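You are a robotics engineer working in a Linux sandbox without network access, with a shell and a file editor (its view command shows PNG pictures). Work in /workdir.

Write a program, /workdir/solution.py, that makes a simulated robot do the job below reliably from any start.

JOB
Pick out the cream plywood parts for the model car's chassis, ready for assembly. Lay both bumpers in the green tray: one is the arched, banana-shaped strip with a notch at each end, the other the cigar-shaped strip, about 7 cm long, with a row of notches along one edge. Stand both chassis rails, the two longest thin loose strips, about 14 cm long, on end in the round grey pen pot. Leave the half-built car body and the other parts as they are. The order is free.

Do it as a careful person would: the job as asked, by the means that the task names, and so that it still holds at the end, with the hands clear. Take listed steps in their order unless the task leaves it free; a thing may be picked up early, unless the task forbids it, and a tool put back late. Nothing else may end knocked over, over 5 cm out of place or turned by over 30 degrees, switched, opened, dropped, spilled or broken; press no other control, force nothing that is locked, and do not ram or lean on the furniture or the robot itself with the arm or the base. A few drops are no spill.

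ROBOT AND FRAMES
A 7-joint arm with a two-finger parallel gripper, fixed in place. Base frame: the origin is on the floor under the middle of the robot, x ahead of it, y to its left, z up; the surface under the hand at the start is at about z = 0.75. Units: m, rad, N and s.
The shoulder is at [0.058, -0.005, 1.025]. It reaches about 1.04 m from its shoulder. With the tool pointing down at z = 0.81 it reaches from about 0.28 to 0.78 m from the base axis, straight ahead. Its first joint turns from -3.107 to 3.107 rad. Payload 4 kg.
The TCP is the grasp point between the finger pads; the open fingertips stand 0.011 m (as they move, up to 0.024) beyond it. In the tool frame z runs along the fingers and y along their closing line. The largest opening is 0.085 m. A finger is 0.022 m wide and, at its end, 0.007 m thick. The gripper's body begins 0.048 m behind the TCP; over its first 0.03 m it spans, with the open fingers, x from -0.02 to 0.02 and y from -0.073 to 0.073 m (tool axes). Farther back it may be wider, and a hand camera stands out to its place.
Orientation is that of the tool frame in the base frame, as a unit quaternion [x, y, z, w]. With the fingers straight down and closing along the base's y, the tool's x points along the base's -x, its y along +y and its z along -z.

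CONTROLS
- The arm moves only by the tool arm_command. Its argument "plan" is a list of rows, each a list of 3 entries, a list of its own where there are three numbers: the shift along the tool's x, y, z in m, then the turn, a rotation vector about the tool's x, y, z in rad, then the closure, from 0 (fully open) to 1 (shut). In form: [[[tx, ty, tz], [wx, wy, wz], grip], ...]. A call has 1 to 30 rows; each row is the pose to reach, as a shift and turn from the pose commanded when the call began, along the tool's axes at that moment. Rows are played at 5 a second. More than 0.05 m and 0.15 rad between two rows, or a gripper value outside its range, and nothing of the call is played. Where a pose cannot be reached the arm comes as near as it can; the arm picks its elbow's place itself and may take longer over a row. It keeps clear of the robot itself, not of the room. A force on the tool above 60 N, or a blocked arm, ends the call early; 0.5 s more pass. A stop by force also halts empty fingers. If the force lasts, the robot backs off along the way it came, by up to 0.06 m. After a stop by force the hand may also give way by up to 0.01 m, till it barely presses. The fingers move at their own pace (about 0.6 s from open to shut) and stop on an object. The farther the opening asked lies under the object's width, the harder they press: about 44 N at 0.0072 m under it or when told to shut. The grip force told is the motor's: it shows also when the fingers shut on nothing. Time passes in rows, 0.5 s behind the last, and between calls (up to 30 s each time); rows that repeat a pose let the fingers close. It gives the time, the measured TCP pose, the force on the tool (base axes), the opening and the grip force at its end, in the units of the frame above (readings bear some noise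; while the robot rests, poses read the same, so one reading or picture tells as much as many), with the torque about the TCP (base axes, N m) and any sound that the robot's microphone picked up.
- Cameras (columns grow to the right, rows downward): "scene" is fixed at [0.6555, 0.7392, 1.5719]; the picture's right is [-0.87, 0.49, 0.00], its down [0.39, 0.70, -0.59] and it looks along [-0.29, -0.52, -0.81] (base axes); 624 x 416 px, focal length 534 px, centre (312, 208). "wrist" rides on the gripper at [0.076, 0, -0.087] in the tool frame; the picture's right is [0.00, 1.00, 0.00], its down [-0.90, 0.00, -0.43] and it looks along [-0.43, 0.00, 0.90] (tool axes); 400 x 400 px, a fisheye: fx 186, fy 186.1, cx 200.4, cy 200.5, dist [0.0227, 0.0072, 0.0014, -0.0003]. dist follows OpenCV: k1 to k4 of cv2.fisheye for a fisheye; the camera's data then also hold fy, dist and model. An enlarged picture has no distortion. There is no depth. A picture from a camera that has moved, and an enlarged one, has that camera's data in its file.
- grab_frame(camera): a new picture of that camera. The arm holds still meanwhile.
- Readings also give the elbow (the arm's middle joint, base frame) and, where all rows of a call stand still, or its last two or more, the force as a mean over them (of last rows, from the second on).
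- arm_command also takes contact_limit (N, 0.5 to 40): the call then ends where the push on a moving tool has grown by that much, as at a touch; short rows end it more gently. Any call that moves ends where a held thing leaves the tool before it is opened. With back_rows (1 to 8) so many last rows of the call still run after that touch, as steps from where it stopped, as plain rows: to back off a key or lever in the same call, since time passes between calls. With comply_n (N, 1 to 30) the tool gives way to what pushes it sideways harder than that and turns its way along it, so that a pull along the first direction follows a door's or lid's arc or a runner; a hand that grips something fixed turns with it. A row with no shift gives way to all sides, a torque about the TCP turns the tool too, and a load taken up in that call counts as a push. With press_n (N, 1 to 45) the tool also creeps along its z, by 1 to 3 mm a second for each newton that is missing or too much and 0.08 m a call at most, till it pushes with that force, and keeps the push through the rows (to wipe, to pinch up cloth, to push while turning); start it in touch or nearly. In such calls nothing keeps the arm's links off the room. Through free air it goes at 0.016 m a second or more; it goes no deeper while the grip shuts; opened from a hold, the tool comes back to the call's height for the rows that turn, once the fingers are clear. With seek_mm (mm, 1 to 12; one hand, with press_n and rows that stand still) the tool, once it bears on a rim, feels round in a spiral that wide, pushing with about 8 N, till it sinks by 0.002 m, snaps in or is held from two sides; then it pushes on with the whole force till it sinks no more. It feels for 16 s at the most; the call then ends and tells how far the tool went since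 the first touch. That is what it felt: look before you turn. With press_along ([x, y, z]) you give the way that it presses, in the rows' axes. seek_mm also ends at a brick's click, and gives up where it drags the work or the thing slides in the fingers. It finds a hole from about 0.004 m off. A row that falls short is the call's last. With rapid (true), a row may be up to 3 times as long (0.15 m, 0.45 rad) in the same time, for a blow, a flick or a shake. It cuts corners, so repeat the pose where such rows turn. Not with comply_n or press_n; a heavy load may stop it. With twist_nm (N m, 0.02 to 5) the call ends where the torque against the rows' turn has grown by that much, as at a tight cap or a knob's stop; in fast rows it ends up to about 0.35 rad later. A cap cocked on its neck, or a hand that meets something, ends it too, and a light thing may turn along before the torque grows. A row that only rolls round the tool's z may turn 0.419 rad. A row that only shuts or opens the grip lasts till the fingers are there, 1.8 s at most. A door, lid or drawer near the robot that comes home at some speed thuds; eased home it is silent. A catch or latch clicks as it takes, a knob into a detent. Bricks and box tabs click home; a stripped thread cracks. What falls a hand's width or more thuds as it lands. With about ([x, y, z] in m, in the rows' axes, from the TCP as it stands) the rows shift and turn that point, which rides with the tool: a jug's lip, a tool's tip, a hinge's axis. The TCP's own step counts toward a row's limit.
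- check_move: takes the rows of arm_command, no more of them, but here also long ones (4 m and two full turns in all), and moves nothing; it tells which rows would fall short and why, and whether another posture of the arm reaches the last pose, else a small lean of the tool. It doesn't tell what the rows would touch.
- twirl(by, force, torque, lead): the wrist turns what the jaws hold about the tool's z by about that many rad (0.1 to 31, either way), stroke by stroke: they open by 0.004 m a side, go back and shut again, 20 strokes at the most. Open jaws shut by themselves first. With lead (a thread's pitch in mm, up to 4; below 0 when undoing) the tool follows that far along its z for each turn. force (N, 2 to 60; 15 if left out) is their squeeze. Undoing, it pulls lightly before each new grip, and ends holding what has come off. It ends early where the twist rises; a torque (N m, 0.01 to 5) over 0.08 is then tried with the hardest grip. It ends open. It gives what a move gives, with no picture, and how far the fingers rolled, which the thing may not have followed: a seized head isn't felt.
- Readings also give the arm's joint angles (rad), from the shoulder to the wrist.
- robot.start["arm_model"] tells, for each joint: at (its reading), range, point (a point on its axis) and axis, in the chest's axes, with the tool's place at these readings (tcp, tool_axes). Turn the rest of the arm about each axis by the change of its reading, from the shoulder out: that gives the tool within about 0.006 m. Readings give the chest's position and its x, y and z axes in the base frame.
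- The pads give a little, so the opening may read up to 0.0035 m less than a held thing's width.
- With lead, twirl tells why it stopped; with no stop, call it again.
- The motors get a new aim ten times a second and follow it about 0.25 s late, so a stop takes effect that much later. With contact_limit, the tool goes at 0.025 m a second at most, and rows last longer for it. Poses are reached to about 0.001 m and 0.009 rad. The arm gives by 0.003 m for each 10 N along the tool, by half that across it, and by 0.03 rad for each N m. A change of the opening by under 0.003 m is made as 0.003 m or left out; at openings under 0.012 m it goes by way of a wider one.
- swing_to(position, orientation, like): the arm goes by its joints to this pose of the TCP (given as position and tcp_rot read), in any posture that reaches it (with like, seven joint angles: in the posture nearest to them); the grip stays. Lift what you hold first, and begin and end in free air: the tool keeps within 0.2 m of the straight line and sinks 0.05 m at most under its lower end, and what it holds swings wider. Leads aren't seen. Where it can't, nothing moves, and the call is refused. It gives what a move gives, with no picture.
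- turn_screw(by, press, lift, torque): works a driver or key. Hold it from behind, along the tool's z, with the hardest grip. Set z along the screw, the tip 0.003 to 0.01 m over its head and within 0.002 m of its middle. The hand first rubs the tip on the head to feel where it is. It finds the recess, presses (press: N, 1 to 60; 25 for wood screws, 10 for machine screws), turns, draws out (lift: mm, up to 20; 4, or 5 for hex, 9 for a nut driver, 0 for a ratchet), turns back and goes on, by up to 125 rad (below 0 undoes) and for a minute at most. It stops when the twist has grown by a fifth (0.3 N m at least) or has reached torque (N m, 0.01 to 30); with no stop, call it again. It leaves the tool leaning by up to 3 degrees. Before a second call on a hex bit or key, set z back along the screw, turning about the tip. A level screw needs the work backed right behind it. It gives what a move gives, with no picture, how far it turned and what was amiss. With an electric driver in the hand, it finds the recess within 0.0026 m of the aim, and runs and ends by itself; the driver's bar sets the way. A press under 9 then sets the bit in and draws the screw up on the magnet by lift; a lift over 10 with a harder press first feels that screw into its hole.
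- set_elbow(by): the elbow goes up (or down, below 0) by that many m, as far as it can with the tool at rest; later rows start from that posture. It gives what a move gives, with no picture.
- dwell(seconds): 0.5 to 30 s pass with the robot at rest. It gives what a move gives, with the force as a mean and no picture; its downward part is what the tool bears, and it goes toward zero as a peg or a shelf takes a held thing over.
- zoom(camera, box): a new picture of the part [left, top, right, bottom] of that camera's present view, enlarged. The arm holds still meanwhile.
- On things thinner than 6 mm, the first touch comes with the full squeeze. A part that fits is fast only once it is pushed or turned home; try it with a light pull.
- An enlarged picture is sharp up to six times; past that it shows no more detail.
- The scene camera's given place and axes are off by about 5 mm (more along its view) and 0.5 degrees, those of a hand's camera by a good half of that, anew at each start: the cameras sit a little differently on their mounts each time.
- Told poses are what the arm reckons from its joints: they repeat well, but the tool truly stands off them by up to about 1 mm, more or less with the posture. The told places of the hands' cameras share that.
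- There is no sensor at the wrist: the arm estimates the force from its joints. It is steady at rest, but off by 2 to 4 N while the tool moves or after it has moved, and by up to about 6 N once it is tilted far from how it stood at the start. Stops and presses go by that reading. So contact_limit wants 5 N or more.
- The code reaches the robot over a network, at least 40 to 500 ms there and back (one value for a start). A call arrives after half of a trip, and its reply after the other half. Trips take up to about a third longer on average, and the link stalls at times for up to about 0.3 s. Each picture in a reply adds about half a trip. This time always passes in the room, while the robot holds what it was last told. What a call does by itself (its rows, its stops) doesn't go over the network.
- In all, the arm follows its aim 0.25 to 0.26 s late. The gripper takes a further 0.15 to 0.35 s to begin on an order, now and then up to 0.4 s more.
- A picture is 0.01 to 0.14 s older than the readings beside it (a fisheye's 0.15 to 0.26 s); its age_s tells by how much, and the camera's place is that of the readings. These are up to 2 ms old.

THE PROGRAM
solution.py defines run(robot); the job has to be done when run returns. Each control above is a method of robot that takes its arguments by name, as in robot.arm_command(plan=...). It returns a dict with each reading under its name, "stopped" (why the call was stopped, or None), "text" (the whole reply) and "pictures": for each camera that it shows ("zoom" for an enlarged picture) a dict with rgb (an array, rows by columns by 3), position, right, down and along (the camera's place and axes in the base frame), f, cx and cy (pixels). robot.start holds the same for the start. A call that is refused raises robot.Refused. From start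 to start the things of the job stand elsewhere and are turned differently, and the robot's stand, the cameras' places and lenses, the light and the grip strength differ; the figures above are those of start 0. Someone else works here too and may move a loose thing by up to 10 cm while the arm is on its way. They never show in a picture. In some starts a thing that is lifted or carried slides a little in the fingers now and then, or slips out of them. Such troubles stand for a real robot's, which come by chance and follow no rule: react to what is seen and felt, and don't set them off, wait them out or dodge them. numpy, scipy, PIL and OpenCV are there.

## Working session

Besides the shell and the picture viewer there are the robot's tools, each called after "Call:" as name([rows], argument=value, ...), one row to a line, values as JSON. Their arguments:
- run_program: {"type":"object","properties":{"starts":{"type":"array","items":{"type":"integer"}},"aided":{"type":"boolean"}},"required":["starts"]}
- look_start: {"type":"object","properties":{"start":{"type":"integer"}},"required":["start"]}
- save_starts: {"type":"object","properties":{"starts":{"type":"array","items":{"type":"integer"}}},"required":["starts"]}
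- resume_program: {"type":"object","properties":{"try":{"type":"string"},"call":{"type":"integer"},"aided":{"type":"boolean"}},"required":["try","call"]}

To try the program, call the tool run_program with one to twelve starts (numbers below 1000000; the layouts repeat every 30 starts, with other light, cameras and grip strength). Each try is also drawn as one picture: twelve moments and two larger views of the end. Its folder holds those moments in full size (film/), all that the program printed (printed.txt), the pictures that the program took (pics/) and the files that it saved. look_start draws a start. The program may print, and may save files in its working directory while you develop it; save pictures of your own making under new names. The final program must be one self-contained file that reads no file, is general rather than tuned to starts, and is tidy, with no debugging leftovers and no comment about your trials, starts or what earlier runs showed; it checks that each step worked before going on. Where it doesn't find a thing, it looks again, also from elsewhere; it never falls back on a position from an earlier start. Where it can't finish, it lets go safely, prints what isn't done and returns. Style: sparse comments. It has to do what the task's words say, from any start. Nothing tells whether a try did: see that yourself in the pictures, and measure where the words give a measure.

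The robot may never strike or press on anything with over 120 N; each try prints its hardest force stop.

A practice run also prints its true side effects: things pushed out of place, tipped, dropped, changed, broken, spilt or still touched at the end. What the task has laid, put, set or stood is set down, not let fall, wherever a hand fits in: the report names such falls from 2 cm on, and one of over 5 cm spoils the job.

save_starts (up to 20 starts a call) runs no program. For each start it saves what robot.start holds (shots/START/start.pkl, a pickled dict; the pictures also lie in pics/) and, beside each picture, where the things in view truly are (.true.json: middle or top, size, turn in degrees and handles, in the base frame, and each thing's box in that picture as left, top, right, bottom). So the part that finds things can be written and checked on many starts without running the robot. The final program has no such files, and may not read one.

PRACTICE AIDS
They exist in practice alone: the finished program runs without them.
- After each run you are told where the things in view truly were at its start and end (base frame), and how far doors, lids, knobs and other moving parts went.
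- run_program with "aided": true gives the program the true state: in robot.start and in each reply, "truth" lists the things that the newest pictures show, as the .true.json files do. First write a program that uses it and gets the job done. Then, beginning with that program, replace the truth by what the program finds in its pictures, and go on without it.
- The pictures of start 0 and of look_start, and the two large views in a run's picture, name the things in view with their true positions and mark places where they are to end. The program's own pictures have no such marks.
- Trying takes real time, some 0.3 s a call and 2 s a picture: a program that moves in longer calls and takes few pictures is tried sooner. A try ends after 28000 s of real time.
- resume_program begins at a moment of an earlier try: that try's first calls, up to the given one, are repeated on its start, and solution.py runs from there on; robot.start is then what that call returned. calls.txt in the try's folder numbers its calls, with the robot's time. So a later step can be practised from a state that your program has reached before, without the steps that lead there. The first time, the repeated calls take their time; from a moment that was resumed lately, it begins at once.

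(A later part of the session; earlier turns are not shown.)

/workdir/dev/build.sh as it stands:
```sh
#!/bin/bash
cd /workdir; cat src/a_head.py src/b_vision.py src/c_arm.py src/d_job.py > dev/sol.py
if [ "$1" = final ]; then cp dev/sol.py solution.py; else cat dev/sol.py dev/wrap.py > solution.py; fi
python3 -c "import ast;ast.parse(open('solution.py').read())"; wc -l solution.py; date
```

```bash
cd /workdir; sed -n 1,380p src/d_job.py
```

```text
# ---------------------------------------------------------------- grasps and placements

LOOK_HEIGHT = TABLE + 0.205
APPROACH = 0.11
HOVER = 0.03
POT_HOVER = 0.15
RAIL_LEAN = np.radians(14)
RELEASE = 0.009


@lru_cache(None)
def waist(shape, along, span, endwise):
    """How pads that touch a shape over some span close on it: middle, width and heading."""
    if endwise:
        origin, skews = [0, along], [90]
    else:
        origin, skews = [along, 0], [0] if shape is RAIL else range(-24, 25, 2)
    fits = []
    for skew in np.radians(skews):
        axes = turn(skew * UP)[:2, :2]
        run, across = ((shape.edge - origin) @ axes).T
        held = across[np.abs(run) < span / 2 + 0.0005]
        fits.append((origin + axes[:, 1] * (held.min() + held.max()) / 2, np.ptp(held), skew))
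    return min(fits, key=lambda fit: fit[1] + 0.002 * abs(fit[2]))


def pad_span(tilt):
    """The length of a lying part's edge that a tilted pad touches."""
    return PLY / abs(np.tan(tilt))


@dataclass
class Grasp:
    """A pinch on a lying part with the corners of tilted pads: across it, or end to end."""
    along: float
    facing: int
    tilt: float
    endwise: bool = False

    def on(self, part):
        """The pose with the fingertips on the part's bed, the opening for it, and the width held."""
        span, side = pad_span(self.tilt), -np.sign(self.tilt)
        middle, width, skew = waist(part.shape, self.along, span, self.endwise)
        gap = width + (0.012 if part.shape is RAIL else 0.008)
        way = self.facing * part.axes @ heading(skew)
        pose = Pose(np.zeros(3), np.arctan2(way[1], way[0]), self.tilt)
        corner = part.points(middle) + side * span / 2 * heading(pose.yaw) - PLY * UP
        pose.p = corner - pose.R @ [side * PAD_HALF, 0, tip_length(gap)]
        return pose.unwound(), gap, width

    def resembles(self, other):
        return (self.facing, self.endwise) == (other.facing, other.endwise) and self.tilt * other.tilt > 0


def grasp_options(shape):
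    """Grasps with their costs, each where the part doesn't widen under the pads' rising edges."""
    if shape is RAIL:
        for degrees, cost in ((30, 0), (20, 0.3), (38, 0.5), (12, 1.2)):
            tilt = np.radians(degrees)
            yield cost, Grasp(-0.0495 + pad_span(tilt) / 2, 1, tilt)
            yield cost + 0.3, Grasp(0.0445 - pad_span(tilt) / 2, -1, tilt)
        return
    straight = 0.0185 if shape is BANANA else 0.022
    for (degrees, cost), sign in product(((21, 0), (14, 0.1), (29, 0.4), (9, 0.8)), (1, -1)):
        tilt = sign * np.radians(degrees)
        for along, facing in product(np.linspace(-0.012, 0.012, 7), (1, -1)):
            spare = straight - abs(along) - pad_span(tilt) / 2
            if spare > 0:
                yield cost + 60 * abs(along) + 2 * ramp(spare, 0.006, 0), Grasp(along, facing, tilt)
        if shape is BANANA:
            yield cost, Grasp(-0.008 + pad_span(tilt) / 2, sign, tilt, endwise=True)


def shortfall(distance, wanted):
    """A cost that is zero from the wanted distance on and large at a collision."""
    lack = max(1 - distance / wanted, 0)
    return 3 * lack ** 2 + 4 * (distance < 0.001)


def cheapest(options, extra, tries):
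    """Rank (cost, option) pairs, working out the extra cost only where it could matter."""
    ranked = []
    for cost, option in sorted(options, key=lambda pair: pair[0])[:tries]:
        if len(ranked) > 2 and cost > ranked[2][0] - 0.3 or ranked and ranked[0][0] < cost - 0.5:
            break
        more = extra(option)
        if np.isfinite(more):
            ranked = sorted(ranked + [(cost + more, option)], key=lambda pair: pair[0])
    return ranked


def resting(held, gap, spot, yaw, tip=0.0):
    """The pose that has a held part lying on a spot along a heading, level but for a tip."""
    level = np.clip(np.arctan2(held.axes[0, 2], -held.axes[2, 2]), -0.8, 0.8)
    pose = Pose(np.zeros(3), 0.0, level + tip)
    pose.yaw = yaw - pose.carry(held).yaw
    part = pose.carry(held)
    lowest = min(part.outline()[:, 2].min() - PLY, (tip_corners(gap) @ pose.R[2]).min())
    return replace(pose, p=spot - at_height(part.centre, lowest)).unwound()


def lay_options(tray, held, gap, laid):
    """Poses that lay a held bumper in the tray, with their costs; it leaves room for the other."""
    offsets = (0.021, 0.015) if gap > 0.04 or len(laid) else (0.008,)
    slots = [(0, side * offset, 0, 0) for side in (1, -1) for offset in offsets]
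    slots += [(side * 0.026, 0, yaw, 2) for side in (1, -1) for yaw in (55, 70, 110, 125)]
    if len(laid):
        slots += product((-0.03, -0.012, 0.012, 0.03), (-0.018, 0, 0.018), range(0, 180, 30), [0.7])
    walls = tray.walls()
    for (x, y, yaw, cost), flip, tip in product(slots, (0, 180), (0, 0.2, -0.2)):
        pose = resting(held, gap, tray.points([x, y], TRAY_FLOOR), tray.yaw + np.radians(yaw + flip), tip)
        outline = pose.carry(held).outline()
        room = min(tray.room(outline).min(), clearance(pose, gap + RELEASE, walls),
                   cdist(outline[::3, :2], laid[::3, :2]).min(initial=1) - 0.001)
        # A finger may come down on the other bumper: that leaves a drop of only its thickness.
        cost += ramp(clearance(pose, gap + RELEASE, laid), 0.005, 0)
        yield cost + 15 * abs(tip) + shortfall(room, 0.01), pose


def stand_options(pot, held, gap, standing):
    """Poses that set a held rail's free end on the pot's floor, its top leaning near the far rim."""
    way = held.axes[:, 0] * np.sign(held.axes[:, 0] @ [0.8, 0, 0.6])
    foot = held.centre + way * RAIL.length / 2 - held.axes[:, 2] * PLY / 2
    tilt = RAIL_LEAN - np.arctan2(way[0], way[2])
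    others = np.vstack([np.linspace(a, b, 40) for a, b in standing] + [np.zeros((0, 3))])
    rim = at_height(pot, POT_TOP) + (POT_RADIUS - 0.001) * circle(72)
    spots = ((0.011, 0.002), (-0.011, 0.002), (0.014, -0.01), (-0.014, -0.01))
    for bearing, (aside, back) in product(np.radians(np.arange(-165, 166, 15)), spots):
        pose = Pose(np.zeros(3), np.arctan2(pot[1], pot[0]) + bearing, tilt)
        ahead = heading(pose.yaw)
        pose.p = at_height(pot, POT_FLOOR) - back * ahead + aside * np.cross(UP, ahead) - pose.R @ foot
        room = min(clearance(pose.shifted(up * UP), gap + RELEASE, others, held)
                   for up in (0, 0.03, 0.06, 0.09))
        cost = shortfall(room - 0.006, 0.016) + shortfall(clearance(pose, gap + RELEASE, rim), 0.008)
        # Rails that lean different ways can be told apart afterwards.
        cost += sum(ramp(unit(at_height(a - b, 0)) @ ahead, 0.6, 0.9) for a, b in standing)
        yield cost + 0.5 * (back < 0), pose


def descent(goal, held):
    """The way down to a placing pose; it begins where the camera sees the place past the part."""
    if held.shape is not RAIL:
        return [goal.shifted(HOVER * UP), goal]
    hover, lookout = goal.shifted(POT_HOVER * UP), replace(goal, tilt=max(goal.tilt, -0.5))
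    return [lookout.shifted(hover.carry(held).foot() - lookout.carry(held).foot()), hover, goal]


# ---------------------------------------------------------------- looking

class Bench:
    """What is known of the table and the things on it, and the looks that keep it up to date."""

    def __init__(self, robot, arm):
        self.robot, self.arm = robot, arm
        pictures = robot.start["pictures"]
        self.home, self.home_view = arm.pose, View(pictures["wrist"])
        self.offset, self.calibrated = np.zeros(3), False
        self.table = table_outline([View(picture) for picture in pictures.values()])
        self.grid = Grid(np.maximum(self.table.min(0), -REACH) - 0.04,
                         np.minimum(self.table.max(0), REACH) + 0.04, 0.003)
        self.levels = np.linspace(TRAY_TOP + 0.004, CLUTTER_TOP, 9)
        self.solid = np.array([self.grid.fill(self.table)] * len(self.levels))
        self.pot = self.tray = None
        self.leads = {thing: [] for thing in ("pot", "tray", RAIL, CIGAR, BANANA)}
        self.fresh, self.laid, self.standing = set(), {}, []

    def workspace(self, grid):
        top = ndimage.binary_dilation(grid.fill(self.table), iterations=int(0.02 / grid.step))
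        return top & (np.linalg.norm(grid.xy, axis=-1) < REACH)

    def inland(self, point):
        """How far a point lies inside the table's edge."""
        return cv2.pointPolygonTest(self.table.astype(np.float32), tuple(point[:2]), True)

    def frame(self, name):
        centre, yaw = (self.pot, 0.0) if name == "pot" else (self.tray.centre, self.tray.yaw)
        return Pose(at_height(centre, 0), yaw)

    def wrist_view(self, picture):
        tool = self.arm.measured.R
        return View(picture, tool @ self.offset, tool)

    def zoom(self, points):
        """A wrist close-up that takes in some points."""
        self.arm.settle()
        now, view = self.arm.measured, self.home_view
        uv = view.pixels(((points - now.p) @ now.R - self.offset) @ self.home.R.T + self.home.p)
        size = np.array(view.blue.shape[::-1])
        half = np.clip(np.ptp(uv, axis=0).max() / 2 + 4, 20, 0.35 * size[0])
        middle = np.clip((uv.min(0) + uv.max(0)) / 2, half + 12, size - half - 12)
        box = [int(v) for v in np.r_[middle - half, middle + half]]
        return self.wrist_view(self.robot.zoom(camera="wrist", box=box)["pictures"]["zoom"])

    def close_up(self, points):
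        """A close-up of points on the table, without the floor beyond its edge."""
        view = self.zoom(points)
        if min(map(self.inland, points)) < 0.015:
            view.hide_floor()
        return view

    def calibrate(self):
        arm = self.arm
        pads = np.vstack([tip_corners(FULL_GAP), tip_corners(0.02) + [0.008, 0, 0]])
        views, gaps = [], []
        for gap in (FULL_GAP, 0.026):
            arm.grip(gap)
            views.append(self.zoom(arm.measured.p + pads @ arm.measured.R.T))
            gaps.append(arm.gap)
        offset, score = camera_offset(*views, gaps, arm.measured.p)
        if score > 0.5:
            self.offset, self.calibrated = offset, True

    def glance(self):
        """A wide wrist picture: it clears free space and brings pot and tray up to date."""
        view = self.wrist_view(self.robot.grab_frame(camera="wrist")["pictures"]["wrist"])
        if self.arm.load is not None:
            view.hide(self.arm.measured.carry(self.arm.load).outline())
        self.carve(view)
        grid = Grid.around(view.eye, 0.3, 0.003)
        allowed = self.workspace(grid)
        self.fresh = set()
        if view.eye[2] > POT_TOP + 0.05:
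            pot, score = find_pot(view, grid, allowed)
            shift = at_height(pot - self.pot, 0) if self.pot is not None else UP
            if score > (0.5 if np.linalg.norm(shift) < 0.012 else 1.15):
                self.standing = [(foot + shift, top + shift) for foot, top in self.standing]
                self.pot, self.leads["pot"] = pot, [pot]
                self.fresh.add("pot")
        tray = find_tray(view, grid, allowed)
        if tray:
            if self.tray is not None:
                tray.yaw = self.tray.yaw + wrap(2 * (tray.yaw - self.tray.yaw)) / 2
            self.tray, self.leads["tray"] = tray, [tray.centre]
            self.fresh.add("tray")
        return view

    def carve(self, view, part=None):
        """Space is free along every ray that ends on the table, on something small or on a part."""
        grid = Grid.around(view.eye, 0.45, 0.0015)
        ground = at_height(grid.xy, FACE)
        seen = view.sees(ground) & (np.linalg.norm(ground - view.eye, axis=-1) < 0.5)
        low = view.top(np.maximum(view.bare, view.green), grid, FACE) > 0.5
        if part:
            low |= ndimage.binary_dilation(grid.fill(view.onto(part.outline(), FACE)), iterations=2)
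        inland = ndimage.binary_erosion(grid.fill(self.table), iterations=20, border_value=1)
        labels, _ = ndimage.label(ndimage.binary_opening(~((low | ~inland) & seen)))
        free = (np.bincount(labels.ravel()) * grid.step ** 2 < 0.002)[labels] | (labels == 0)
        free = (ndimage.binary_erosion(free) & seen).astype(np.uint8)
        for layer, z in zip(self.solid, self.levels):
            cells = (view.onto(at_height(self.grid.xy, z), FACE)[..., :2] - grid.low) / grid.step
            layer &= cv2.remap(free, cells.astype(np.float32), None, cv2.INTER_NEAREST) == 0

    def survey(self):
        """Note where the scene camera suggests to look for each thing."""
        whole = View(self.robot.grab_frame(camera="scene")["pictures"]["scene"])
        area = self.workspace(self.grid)
        (pot, score), tray = find_pot(whole, self.grid, area), find_tray(whole, self.grid, area)
        self.leads["pot"] = [pot] if score > 0.7 else []
        self.leads["tray"] = [tray.centre] if tray else []
        ground, size = at_height(self.grid.xy[area], FACE), np.array(whole.blue.shape[::-1])
        ground = ground[whole.sees(ground)]
        found = []
        if len(ground):
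            uv = whole.pixels(ground)
            span = size * np.clip(0.0013 / whole.grain(ground.mean(0)), 0.4, 0.6)
            low, high = np.minimum(uv.min(0), size - span), np.maximum(uv.max(0) - span, 0)
            counts = np.ceil(np.maximum(high - low, 0) / (0.7 * span)).astype(int) + 1
            for corner in product(*map(np.linspace, low, high, counts)):
                inside = np.all((uv > corner) & (uv < corner + span), 1)
                if inside.mean() > 0.04:
                    box = [int(v) for v in np.r_[corner, corner + span]]
                    view = View(self.robot.zoom(camera="scene", box=box)["pictures"]["zoom"])
                    grid = Grid(ground[inside].min(0) - 0.03, ground[inside].max(0) + 0.03, 0.002)
                    for shape in (RAIL, CIGAR, BANANA):
                        found += find_parts(view, shape, grid, 3, self.workspace(grid))
        for shape in (RAIL, CIGAR, BANANA):
            spots = []
            for part in sorted(found, key=lambda p: -p.score):
                apart = all(np.linalg.norm(part.centre - spot) > 0.015 for spot in spots)
                if part.shape is shape and part.score > 0.7 and apart:
                    spots.append(part.centre)
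            self.leads[shape] = spots[:3]

    def go_over(self, spot):
        """Bring the wrist camera over a spot, high above everything."""
        arm, kinematics = self.arm, self.arm.kinematics
        ahead = np.arctan2(spot[1], spot[0])
        radius = np.clip(np.hypot(*spot[:2]) - 0.076, 0.33, 0.7)
        height = LOOK_HEIGHT
        if arm.load is not None:
            height += max(np.linalg.norm(arm.load.ends(), axis=1).max() - 0.05, 0)
        pose = kinematics.drawn_in(Pose(at_height(radius * heading(ahead), height), ahead))
        arm.rise(height)
        twisted = abs(arm.q[2]) > 0.7 or abs(arm.q[4]) > 1.7
        blocked = kinematics.trace(arm.q, kinematics.way(arm.pose, pose))[0] is None
        if arm.load is None and (twisted or blocked):
            arm.rise(height + 0.05)
            arm.swing(kinematics.drawn_in(pose.shifted(0.05 * UP)))
        arm.go(*kinematics.way(arm.pose, pose)[1:])

    def look_at(self, spot):
        self.go_over(spot)
        if not self.calibrated and self.arm.load is None:
            self.calibrate()
        return self.glance()

    def look_past(self, spot, aside):
        return self.look_at(at_height(spot, 0) + aside * np.cross(UP, unit(at_height(spot, 0))))

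    def look_round(self, part):
        """Where something tall may be near a part, see from both sides how much room there is."""
        if np.linalg.norm(self.clutter()[:, :2] - part.centre[:2], axis=1).min(initial=1) < 0.1:
            for aside in (0.1, -0.1):
                self.look_past(part.centre, aside)
            self.go_over(part.centre)

    def places(self, thing):
        """Where to look: where it was seen last, where the scene camera has it now, then everywhere."""
        yield from self.leads[thing][:1]
        self.go_over(self.home.p)
        self.arm.rise(self.home.p[2])
        self.survey()
        yield from list(self.leads[thing])
        ring = [r * heading(a) for r, step in ((0.42, 0.6), (0.68, 0.33)) for a in np.arange(-2, 2, step)]
        yield from sorted((p for p in ring if self.inland(p) > 0), key=lambda p: np.arctan2(p[1], p[0]))

    def locate(self, name):
        """Find the pot or the tray and look at it from above."""
        for spot in self.places(name):
            self.look_at(spot)
            if name in self.fresh:
                if np.linalg.norm(self.leads[name][0] - spot[:2]) > 0.04:
                    self.look_at(self.leads[name][0])
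                return
        raise Mishap(f"the {name} was not found")

    def inspect(self, shape, spot):
        """A close-up of a spot: the part if it lies there, and the view."""
        view = self.close_up(at_height(spot, FACE) + (shape.length / 2 + 0.028) * circle(16))
        return recognise(view, shape, Grid.around(spot, shape.length / 2 + 0.04, 0.001)), view

    def hints(self, shape, spot):
        """Places round a spot that deserve a close look."""
        grid = Grid.around(spot, 0.24, 0.002)
        seen = find_parts(self.look_at(spot), shape, grid, 5, self.workspace(grid))
        hints = [part.centre for part in seen[:2] if part.score > 0.7]
        yield from hints
        if all(np.linalg.norm(hint[:2] - spot[:2]) > 0.02 for hint in hints):
            yield spot
        view = self.zoom(at_height(spot, FACE) + 0.17 * circle(16))
        part = find_overlying(view, shape, Grid.around(spot, 0.18, 0.001))
        if part.score > 0.6:
            yield part.centre

    def find(self, shape):
        """Find a loose part and look at it from above: the part (or None) and the view."""
        for spot in self.places(shape):
            for hint in self.hints(shape, spot):
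                part, view = self.inspect(shape, hint)
                if part and np.linalg.norm(part.centre[:2] - spot[:2]) > 0.05:
                    self.look_at(part.centre)
                    part, view = self.inspect(shape, part.centre)
                    if not part:
                        self.go_over(spot)
                if part:
                    others = [p for p in self.leads[shape] if np.linalg.norm(p - part.centre) > 0.035]
                    self.leads[shape] = [part.centre] + others
                    self.carve(view, part)
                    return part, view
        return None, None

    def confirm(self, part):
        """The part as seen from just above it, or None if it isn't there."""
        view, now = self.close_up(part.surroundings(0.3)), self.arm.measured
        for box, side in product(hand_boxes(self.arm.gap)[:2], (1, -1)):
            view.hide(now.p + np.array(list(product(*box.T))) * [1, side, 1] @ now.R.T)
        for fit, z in ((fit_lying, FACE), (fit_overlying, FACE + PLY)):
            seen = fit(view, part)
            if seen.score > SURE - 0.05:
                return settled(view, seen, z)
```

```bash
cd /workdir; sed -n 381,760p src/d_job.py
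```

```text
        return None

    def check_load(self):
        """See how the part sits in the fingers now."""
        arm = self.arm
        part, normal = arm.measured.carry(arm.load), arm.measured.R @ arm.load.axes[:, 2]
        tips = [[0, side * arm.gap / 2, tip_length(arm.gap)] for side in (-1, 1)]
        pads = arm.measured.p + tips @ arm.measured.R.T
        pads -= np.outer((pads - part.centre) @ normal, normal)
        seen = fit_held(self.zoom(part.surroundings(0.35)), part, pads)
        if seen.score > 0.65:
            arm.load = arm.measured.take(seen)

    def check_tray(self):
        """See which bumpers lie in the tray."""
        self.locate("tray")
        view = self.zoom(at_height(self.tray.centre, FACE) + 0.08 * circle(16))
        frame, before, self.laid = self.frame("tray"), self.laid, {}
        for shape in (CIGAR, BANANA):
            part = recognise(view, shape, Grid.around(self.tray.centre, 0.09, 0.001))
            if part:
                self.leads[shape] = [part.centre]
                if self.in_tray(part):
                    part.centre = view.onto(part.centre, TRAY_FLOOR + PLY)
                    self.laid[shape] = frame.take(part)
            elif shape in before and filled(view, frame.carry(before[shape])):
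                self.laid[shape] = before[shape]

    def in_tray(self, part):
        return self.tray.room(part.outline()).min() > -0.002

    def in_pot(self, foot):
        """See whether the pot is still round a held rail's foot: its floor hides the blue table."""
        view = self.glance()
        floor = np.vstack([at_height(self.pot, POT_FLOOR) + r * circle(24) for r in (0.014, 0.021, 0.028)])
        blue = (view.sample(view.neutral, floor) < 0.5) & view.sees(floor)
        return blue.mean() < 0.2 and np.linalg.norm(foot[:2] - self.pot) < POT_RADIUS - 0.003

    def count_standing(self, expected):
        """See how many rails stand in the pot, from up to three places."""
        self.locate("pot")
        best = []
        for aside in (0, 0.07, -0.07):
            if aside:
                self.look_past(self.pot, aside)
            view = self.zoom(at_height(self.pot, POT_TOP + 0.04) + 0.065 * circle(16))
            best = max(best, find_standing(view, self.pot), key=len)
            if len(best) >= expected:
                self.standing = best
                break
        return len(best)

    def clutter(self):
        """Points round the space that has not been seen to be free, the pot aside."""
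        shell = self.solid & ~ndimage.binary_erosion(self.solid)
        shell[:, ::2, ::2] = shell[:, 1::2, 1::2] = False
        level, row, col = np.nonzero(shell)
        cloud = np.column_stack([self.grid.xy[row, col], self.levels[level]])
        return cloud[np.linalg.norm(cloud[:, :2] - self.pot, axis=1) > POT_RADIUS + 0.008]

    def obstacles(self, with_pot=True):
        """Points on all that stands higher than a flat part."""
        clouds = [self.clutter(), self.tray.walls()]
        if with_pot:
            clouds += [at_height(self.pot, z) + POT_RADIUS * circle(48)
                       for z in np.linspace(FACE, POT_TOP, 14)]
            clouds += [at_height(self.pot, POT_TOP) + r * circle(24) for r in (0.01, 0.02, 0.03)]
            clouds += [np.linspace(low, top, 30) for foot, top in self.standing
                       for low in (foot, at_height(top, FACE))]
        return np.vstack(clouds)

    def berth(self):
        """Points some way round the pot, which may have been nudged since the last look."""
        return np.vstack([at_height(self.pot, z) + 0.06 * circle(32) for z in np.linspace(FACE, POT_TOP, 9)])

    def contents(self):
        """Points on what lies in the tray."""
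        outlines = [self.frame("tray").carry(part).outline() for part in self.laid.values()]
        return np.vstack(outlines + [np.zeros((0, 3))])


# ---------------------------------------------------------------- the job

class Job:
    def __init__(self, robot):
        self.robot, self.arm = robot, Arm(robot)
        self.bench = Bench(robot, self.arm)
        self.stood, self.origin = 0, None

    def skim(self, start, goal, obstacles):
        """The way from start to above or below goal, each leg as low as the obstacles allow."""
        arm = self.arm
        base = min(start.p[2], goal.p[2])

        def lifted(pose, z):
            return arm.kinematics.drawn_in(replace(pose, p=at_height(pose.p, z)))

        def clear(leg, z):
            return all(pose.carry(arm.load).foot()[2] > TABLE + 0.02
                       and clearance(pose, arm.gap, obstacles, arm.load) > 0.011
                       for pose in between([lifted(end, z) for end in leg], 0.012, 0.08))

        stops = [start] + between([start, replace(goal, p=at_height(goal.p, start.p[2]))], 0.06, 0.4)
        levels = base + np.arange(0, 0.25, 0.0125)
        heights = [next((z for z in levels if clear(leg, z)), levels[-1]) for leg in zip(stops, stops[1:])]
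        heights = np.maximum([start.p[2]] + heights, heights + heights[-1:])
        return [lifted(stop, z) for stop, z in zip(stops, heights)]

    def route(self, goal):
        """A way to a pose that keeps the load low, over the table and wide of the pot."""
        arm, bench = self.arm, self.bench
        obstacles = np.vstack([bench.obstacles(), bench.berth()])
        ways = [self.skim(arm.pose, goal, obstacles) + [goal]]
        if arm.load.shape is RAIL:
            spots = list(np.linspace(arm.pose.p, goal.p, 5)[:4])
            spots += [at_height(bench.pot, 0) - 0.17 * heading(goal.yaw + a) for a in (-0.8, 0, 0.8)]
            for spot in spots:
                stage = replace(arm.pose, p=at_height(spot, arm.pose.p[2]), yaw=goal.yaw)
                turning = self.skim(arm.pose, stage, obstacles)
                ways.append(turning + self.skim(turning[-1], goal, obstacles) + [goal])

        def risk(way):
            spots = [pose.carry(arm.load).centre for pose in between([arm.pose] + way, 0.03, 0.1)]
            falls = sum(ramp(p[2] - TABLE, 0.02, 0.2) + ramp(bench.inland(p), 0.03, 0) for p in spots)
            return falls + 5 * arm.kinematics.trace(arm.q, [arm.pose] + way)[1]

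        return min(ways, key=risk)

    def deliveries(self, start, q, held, gap, obstacles):
        """Ranked poses that put a held part in its place, the arm coming from start in posture q."""
        bench = self.bench
        if held.shape is RAIL:
            options = stand_options(bench.pot, held, gap, bench.standing)
        else:
            options = lay_options(bench.tray, held, gap, bench.contents())

        def extra(pose):
            kinematics, (lookout, *rest) = self.arm.kinematics, descent(pose, held)
            strain = kinematics.trace(q, [start, *kinematics.way(start, lookout), lookout, *rest])[1]
            room = clearance(pose, gap + RELEASE, obstacles)
            turning = (0.15 if held.shape is RAIL else 0.05) * abs(pose.yaw - start.yaw)
            return strain + shortfall(room, 0.01) + turning

        return cheapest(options, extra, 150)

    def approach(self, pose):
        """The way to a grasp: across at the present height, then part of the way down."""
        kinematics, start = self.arm.kinematics, self.arm.pose
        across = kinematics.way(start, replace(pose, p=at_height(pose.p, start.p[2])))
        return across[1:] + [kinematics.drawn_in(pose.shifted(APPROACH * UP))]

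    def choose_grasp(self, part, flat, tried):
        """The best grasp that is clear of the neighbours and lets the part be put in its place."""
        arm, tall = self.arm, self.bench.obstacles()
        tall = tall[np.linalg.norm(tall[:, :2] - part.centre[:2], axis=1) < 0.3]
        beyond = self.bench.obstacles(with_pot=part.shape is not RAIL)
        options = []
        for cost, grasp in grasp_options(part.shape):
            pose, gap, width = grasp.on(part)
            down = between([self.approach(pose)[-1], pose.shifted(HOVER * UP), pose], 0.016, 1)
            room = min(clearance(step, gap, tall) for step in down)
            if room > -0.002 and clearance(pose, width, tall) > 0.001 and arm.kinematics.in_reach(pose):
                cost += shortfall(room, 0.012) + shortfall(clearance(pose, gap, flat), 0.004)
                cost += sum(2.0 * (grasp == other) + 1.5 * grasp.resembles(other) for other in tried)
                options.append((cost, grasp))

        def extra(grasp):
            pose, _, width = grasp.on(part)
            hover = pose.shifted(HOVER * UP)
            q, strain = arm.kinematics.trace(arm.q, [arm.pose, *self.approach(pose), hover, pose, hover])
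            ends = self.deliveries(hover, q, pose.take(part), width, beyond) if q is not None else []
            return strain + ends[0][0] if ends else np.inf

        for _, grasp in cheapest(options, extra, 400):
            pose = grasp.on(part)[0]
            if arm.can_follow(self.approach(pose) + [pose.shifted(HOVER * UP), pose]):
                return grasp
        return None

    def pick(self, part, grasp, flat, insist):
        """Take a part; with insist, also where it is hard to see or lies on something."""
        arm, bench = self.arm, self.bench
        pose, gap, _ = grasp.on(part)
        arm.grip(gap)
        arm.go(*self.approach(pose))
        pot = bench.pot
        bench.glance()
        if np.linalg.norm(bench.pot - pot) > 0.012 and clearance(pose, gap, bench.obstacles()) < 0.01:
            raise Mishap("the pot was moved into the way")
        arm.go(pose.shifted(HOVER * UP), step=0.025)
        seen = bench.confirm(part)
        if seen is None and not insist:
            raise Mishap("it is not where it was")
        part = seen or part
        pose, gap, width = grasp.on(part)
        pose.yaw = arm.pose.yaw + wrap(pose.yaw - arm.pose.yaw)
        arm.go(pose.shifted(HOVER * UP))
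        # At first the fingers stay above whatever a part lies on, so as not to pinch that too.
        shallow = part.raised and not insist and clearance(pose, width, flat) < 0.001
        height = arm.touch(pose, 0.005, part.centre[2] - FACE + (-PLY - 0.0005 if shallow else 0.005))
        if height is not None and height > (0.008 if insist else 0.002):
            raise Mishap("a finger came down on something")
        lengthening = tip_length(width) - tip_length(arm.gap)
        if lengthening > 0.001:
            arm.go(arm.pose.shifted((0.0004 - lengthening) * arm.pose.R[:, 2]))
        # A bumper's curved edges would shoot out of the hardest grip.
        for opening, least in ((width - 0.004, 2.0), (0 if part.shape is RAIL else width - 0.004, FIRM)):
            arm.grip(opening)
            if arm.squeeze < least or abs(arm.gap - width) > 0.004:
                arm.release(max(arm.gap + 0.004, width + 0.004))
                raise Mishap("the fingers missed it")
        self.origin = at_height(part.centre, part.centre[2] - PLY), part.yaw
        arm.load = arm.pose.take(part)
        arm.go(arm.pose.shifted(HOVER * UP), step=0.008)
        bench.check_load()

    def deliver(self):
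        """Carry the load over its place, look again, and put it there once nothing has shifted."""
        arm, bench = self.arm, self.bench
        rail = arm.load.shape is RAIL
        name = "pot" if rail else "tray"
        for _ in range(6):
            obstacles = bench.obstacles(with_pot=not rail)
            for _, goal in self.deliveries(arm.pose, arm.q, arm.load, arm.gap, obstacles):
                lookout, *rest = descent(goal, arm.load)
                way = self.route(lookout)
                if arm.can_follow(way + rest):
                    break
            else:
                raise Mishap(f"there is no way into the {name}")
            planned = bench.frame(name).take(goal.carry(arm.load))
            arm.go(*way, step=0.03)
            bench.check_load()
            bench.glance()
            if name not in bench.fresh:
                bench.locate(name)
                continue
            drift = bench.frame(name).carry(planned).ends() - goal.carry(arm.load).ends()
            if np.linalg.norm(drift, axis=1).max() < 0.009:
                lower = np.argmin(goal.carry(arm.load).ends()[:, 2])
                goal = goal.shifted(drift[lower] if rail else at_height(drift.mean(0), 0))
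                if self.stand(goal) if rail else self.lay(goal):
                    return
        raise Mishap(f"it could not be put into the {name}")

    def lay(self, goal):
        arm = self.arm
        arm.go(goal.shifted(HOVER * UP))
        height = arm.touch(goal, 0.007, 0.006)
        arrived = height is None or height < 0.007
        if arrived:
            arm.release(arm.gap + RELEASE)
        arm.go(goal.shifted(HOVER * UP), step=0.012)
        return arrived

    def stand(self, goal):
        arm, bench = self.arm, self.bench
        arm.go(goal.shifted(POT_HOVER * UP))
        height = arm.touch(goal, 0.008, 0.012)
        foot, top = sorted(arm.pose.carry(arm.load).ends(), key=lambda end: end[2])
        inside = bench.in_pot(foot)
        if inside and (height is None or height < 0.015):
            arm.release(arm.gap + RELEASE + 0.003)
            bench.standing.append((foot, top))
            self.stood += 1
            arm.go(arm.pose.shifted(-0.05 * arm.pose.R[:, 2]), step=0.012)
            return True
        if inside:
            bench.standing.append((at_height(foot, POT_FLOOR), foot))
        arm.go(goal.shifted(POT_HOVER * UP), step=0.015)
        return False

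    def recover(self):
        """Put back whatever is held, or else down where it is, and take the hand up."""
        arm = self.arm
        for attempt in range(3):
            try:
                if arm.load is not None:
                    if attempt < 2:
                        arm.rise(arm.pose.p[2] + 0.02)
                        back = resting(arm.load, arm.gap, *self.origin)
                        arm.go(*self.route(back.shifted(HOVER * UP)), step=0.03)
                    else:
                        back = arm.pose.shifted((FACE - arm.pose.carry(arm.load).foot()[2]) * UP)
                    arm.touch(back, 0.01, 0.01)
                    arm.release(arm.gap + RELEASE)
                return arm.rise(LOOK_HEIGHT)
            except Exception as trouble:
                print("while backing off:", trouble)

    def fetch(self, shape):
        """Bring one loose part of a shape to its place; True once it has been taken there."""
        bench, tried, last, lost = self.bench, [], None, None
        for _ in range(7):
            self.origin = None
            try:
                if shape is RAIL and lost is not None and self.fell_into_pot(lost):
                    return True
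                part, view = bench.find(shape)
                if part is None:
                    print(f"{shape.name}: not found")
                    if shape is RAIL:
                        self.stood = bench.count_standing(2)
                    return False
                fell_far = lost is not None and lost[2] > TRAY_FLOOR + 0.065
                if shape is not RAIL and bench.in_tray(part) and not fell_far:
                    return True
                if last is None or np.linalg.norm(part.centre - last) > 0.01:
                    tried = []
                last, flat = part.centre, litter(view, part)
                bench.look_round(part)
                grasp = self.choose_grasp(part, flat, tried)
                if grasp is None:
                    print(f"{shape.name}: there is no safe way to take it")
                    return False
                tried.append(grasp)
                self.pick(part, grasp, flat, insist=len(tried) > 1)
                self.deliver()
                return True
            except (Mishap, self.robot.Refused) as trouble:
                print(f"{shape.name}: {trouble}")
                if self.origin is not None and self.arm.load is None:
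                    lost = self.arm.pose.p
                self.recover()
                if self.origin is not None:
                    bench.leads[shape][:1] = [at_height(self.arm.pose.p, FACE)]
        return False

    def fell_into_pot(self, lost):
        near = np.linalg.norm(lost[:2] - self.bench.pot) < 0.12
        inside = near and self.bench.count_standing(self.stood + 1) > self.stood
        self.stood += int(inside)
        return inside

    def check(self, shape):
        if shape is not RAIL:
            self.bench.check_tray()
        elif self.stood:
            self.stood = min(self.stood, self.bench.count_standing(self.stood))
        else:
            self.bench.locate("pot")

    def undone(self):
        bumpers = [shape for shape in (CIGAR, BANANA) if shape not in self.bench.laid]
        return bumpers + [RAIL] * (2 - self.stood)

    def run(self):
        self.bench.survey()
        for _ in range(3):
            try:
                self.check(CIGAR)
                self.check(RAIL)
                for shape in self.undone():
                    if self.fetch(shape):
                        del self.bench.leads[shape][:1]
                    self.check(shape)
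                self.check(CIGAR)
            except Exception as trouble:
                print(trouble)
            self.recover()
            if not self.undone():
                return print("Both bumpers lie in the tray and both rails stand in the pot.")
        print("Not seen in place:", ", ".join(shape.name for shape in self.undone()))


def run(robot):
    Job(robot).run()
```

```bash
cd /workdir; dev/build.sh final; tail -5 solution.py; grep -n "truth\|open(\|pickle\|import " solution.py; awk 'length>110' solution.py | wc -l
```

```text
1632 solution.py
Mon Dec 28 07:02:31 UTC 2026
        print("Not seen in place:", ", ".join(shape.name for shape in self.undone()))


def run(robot):
    Job(robot).run()
2:from dataclasses import dataclass, replace
3:from functools import lru_cache
4:from itertools import product
6:import cv2
7:import numpy as np
8:from scipy import ndimage
9:from scipy.optimize import minimize
10:from scipy.spatial.distance import cdist
11:from scipy.spatial.transform import Rotation
0
```

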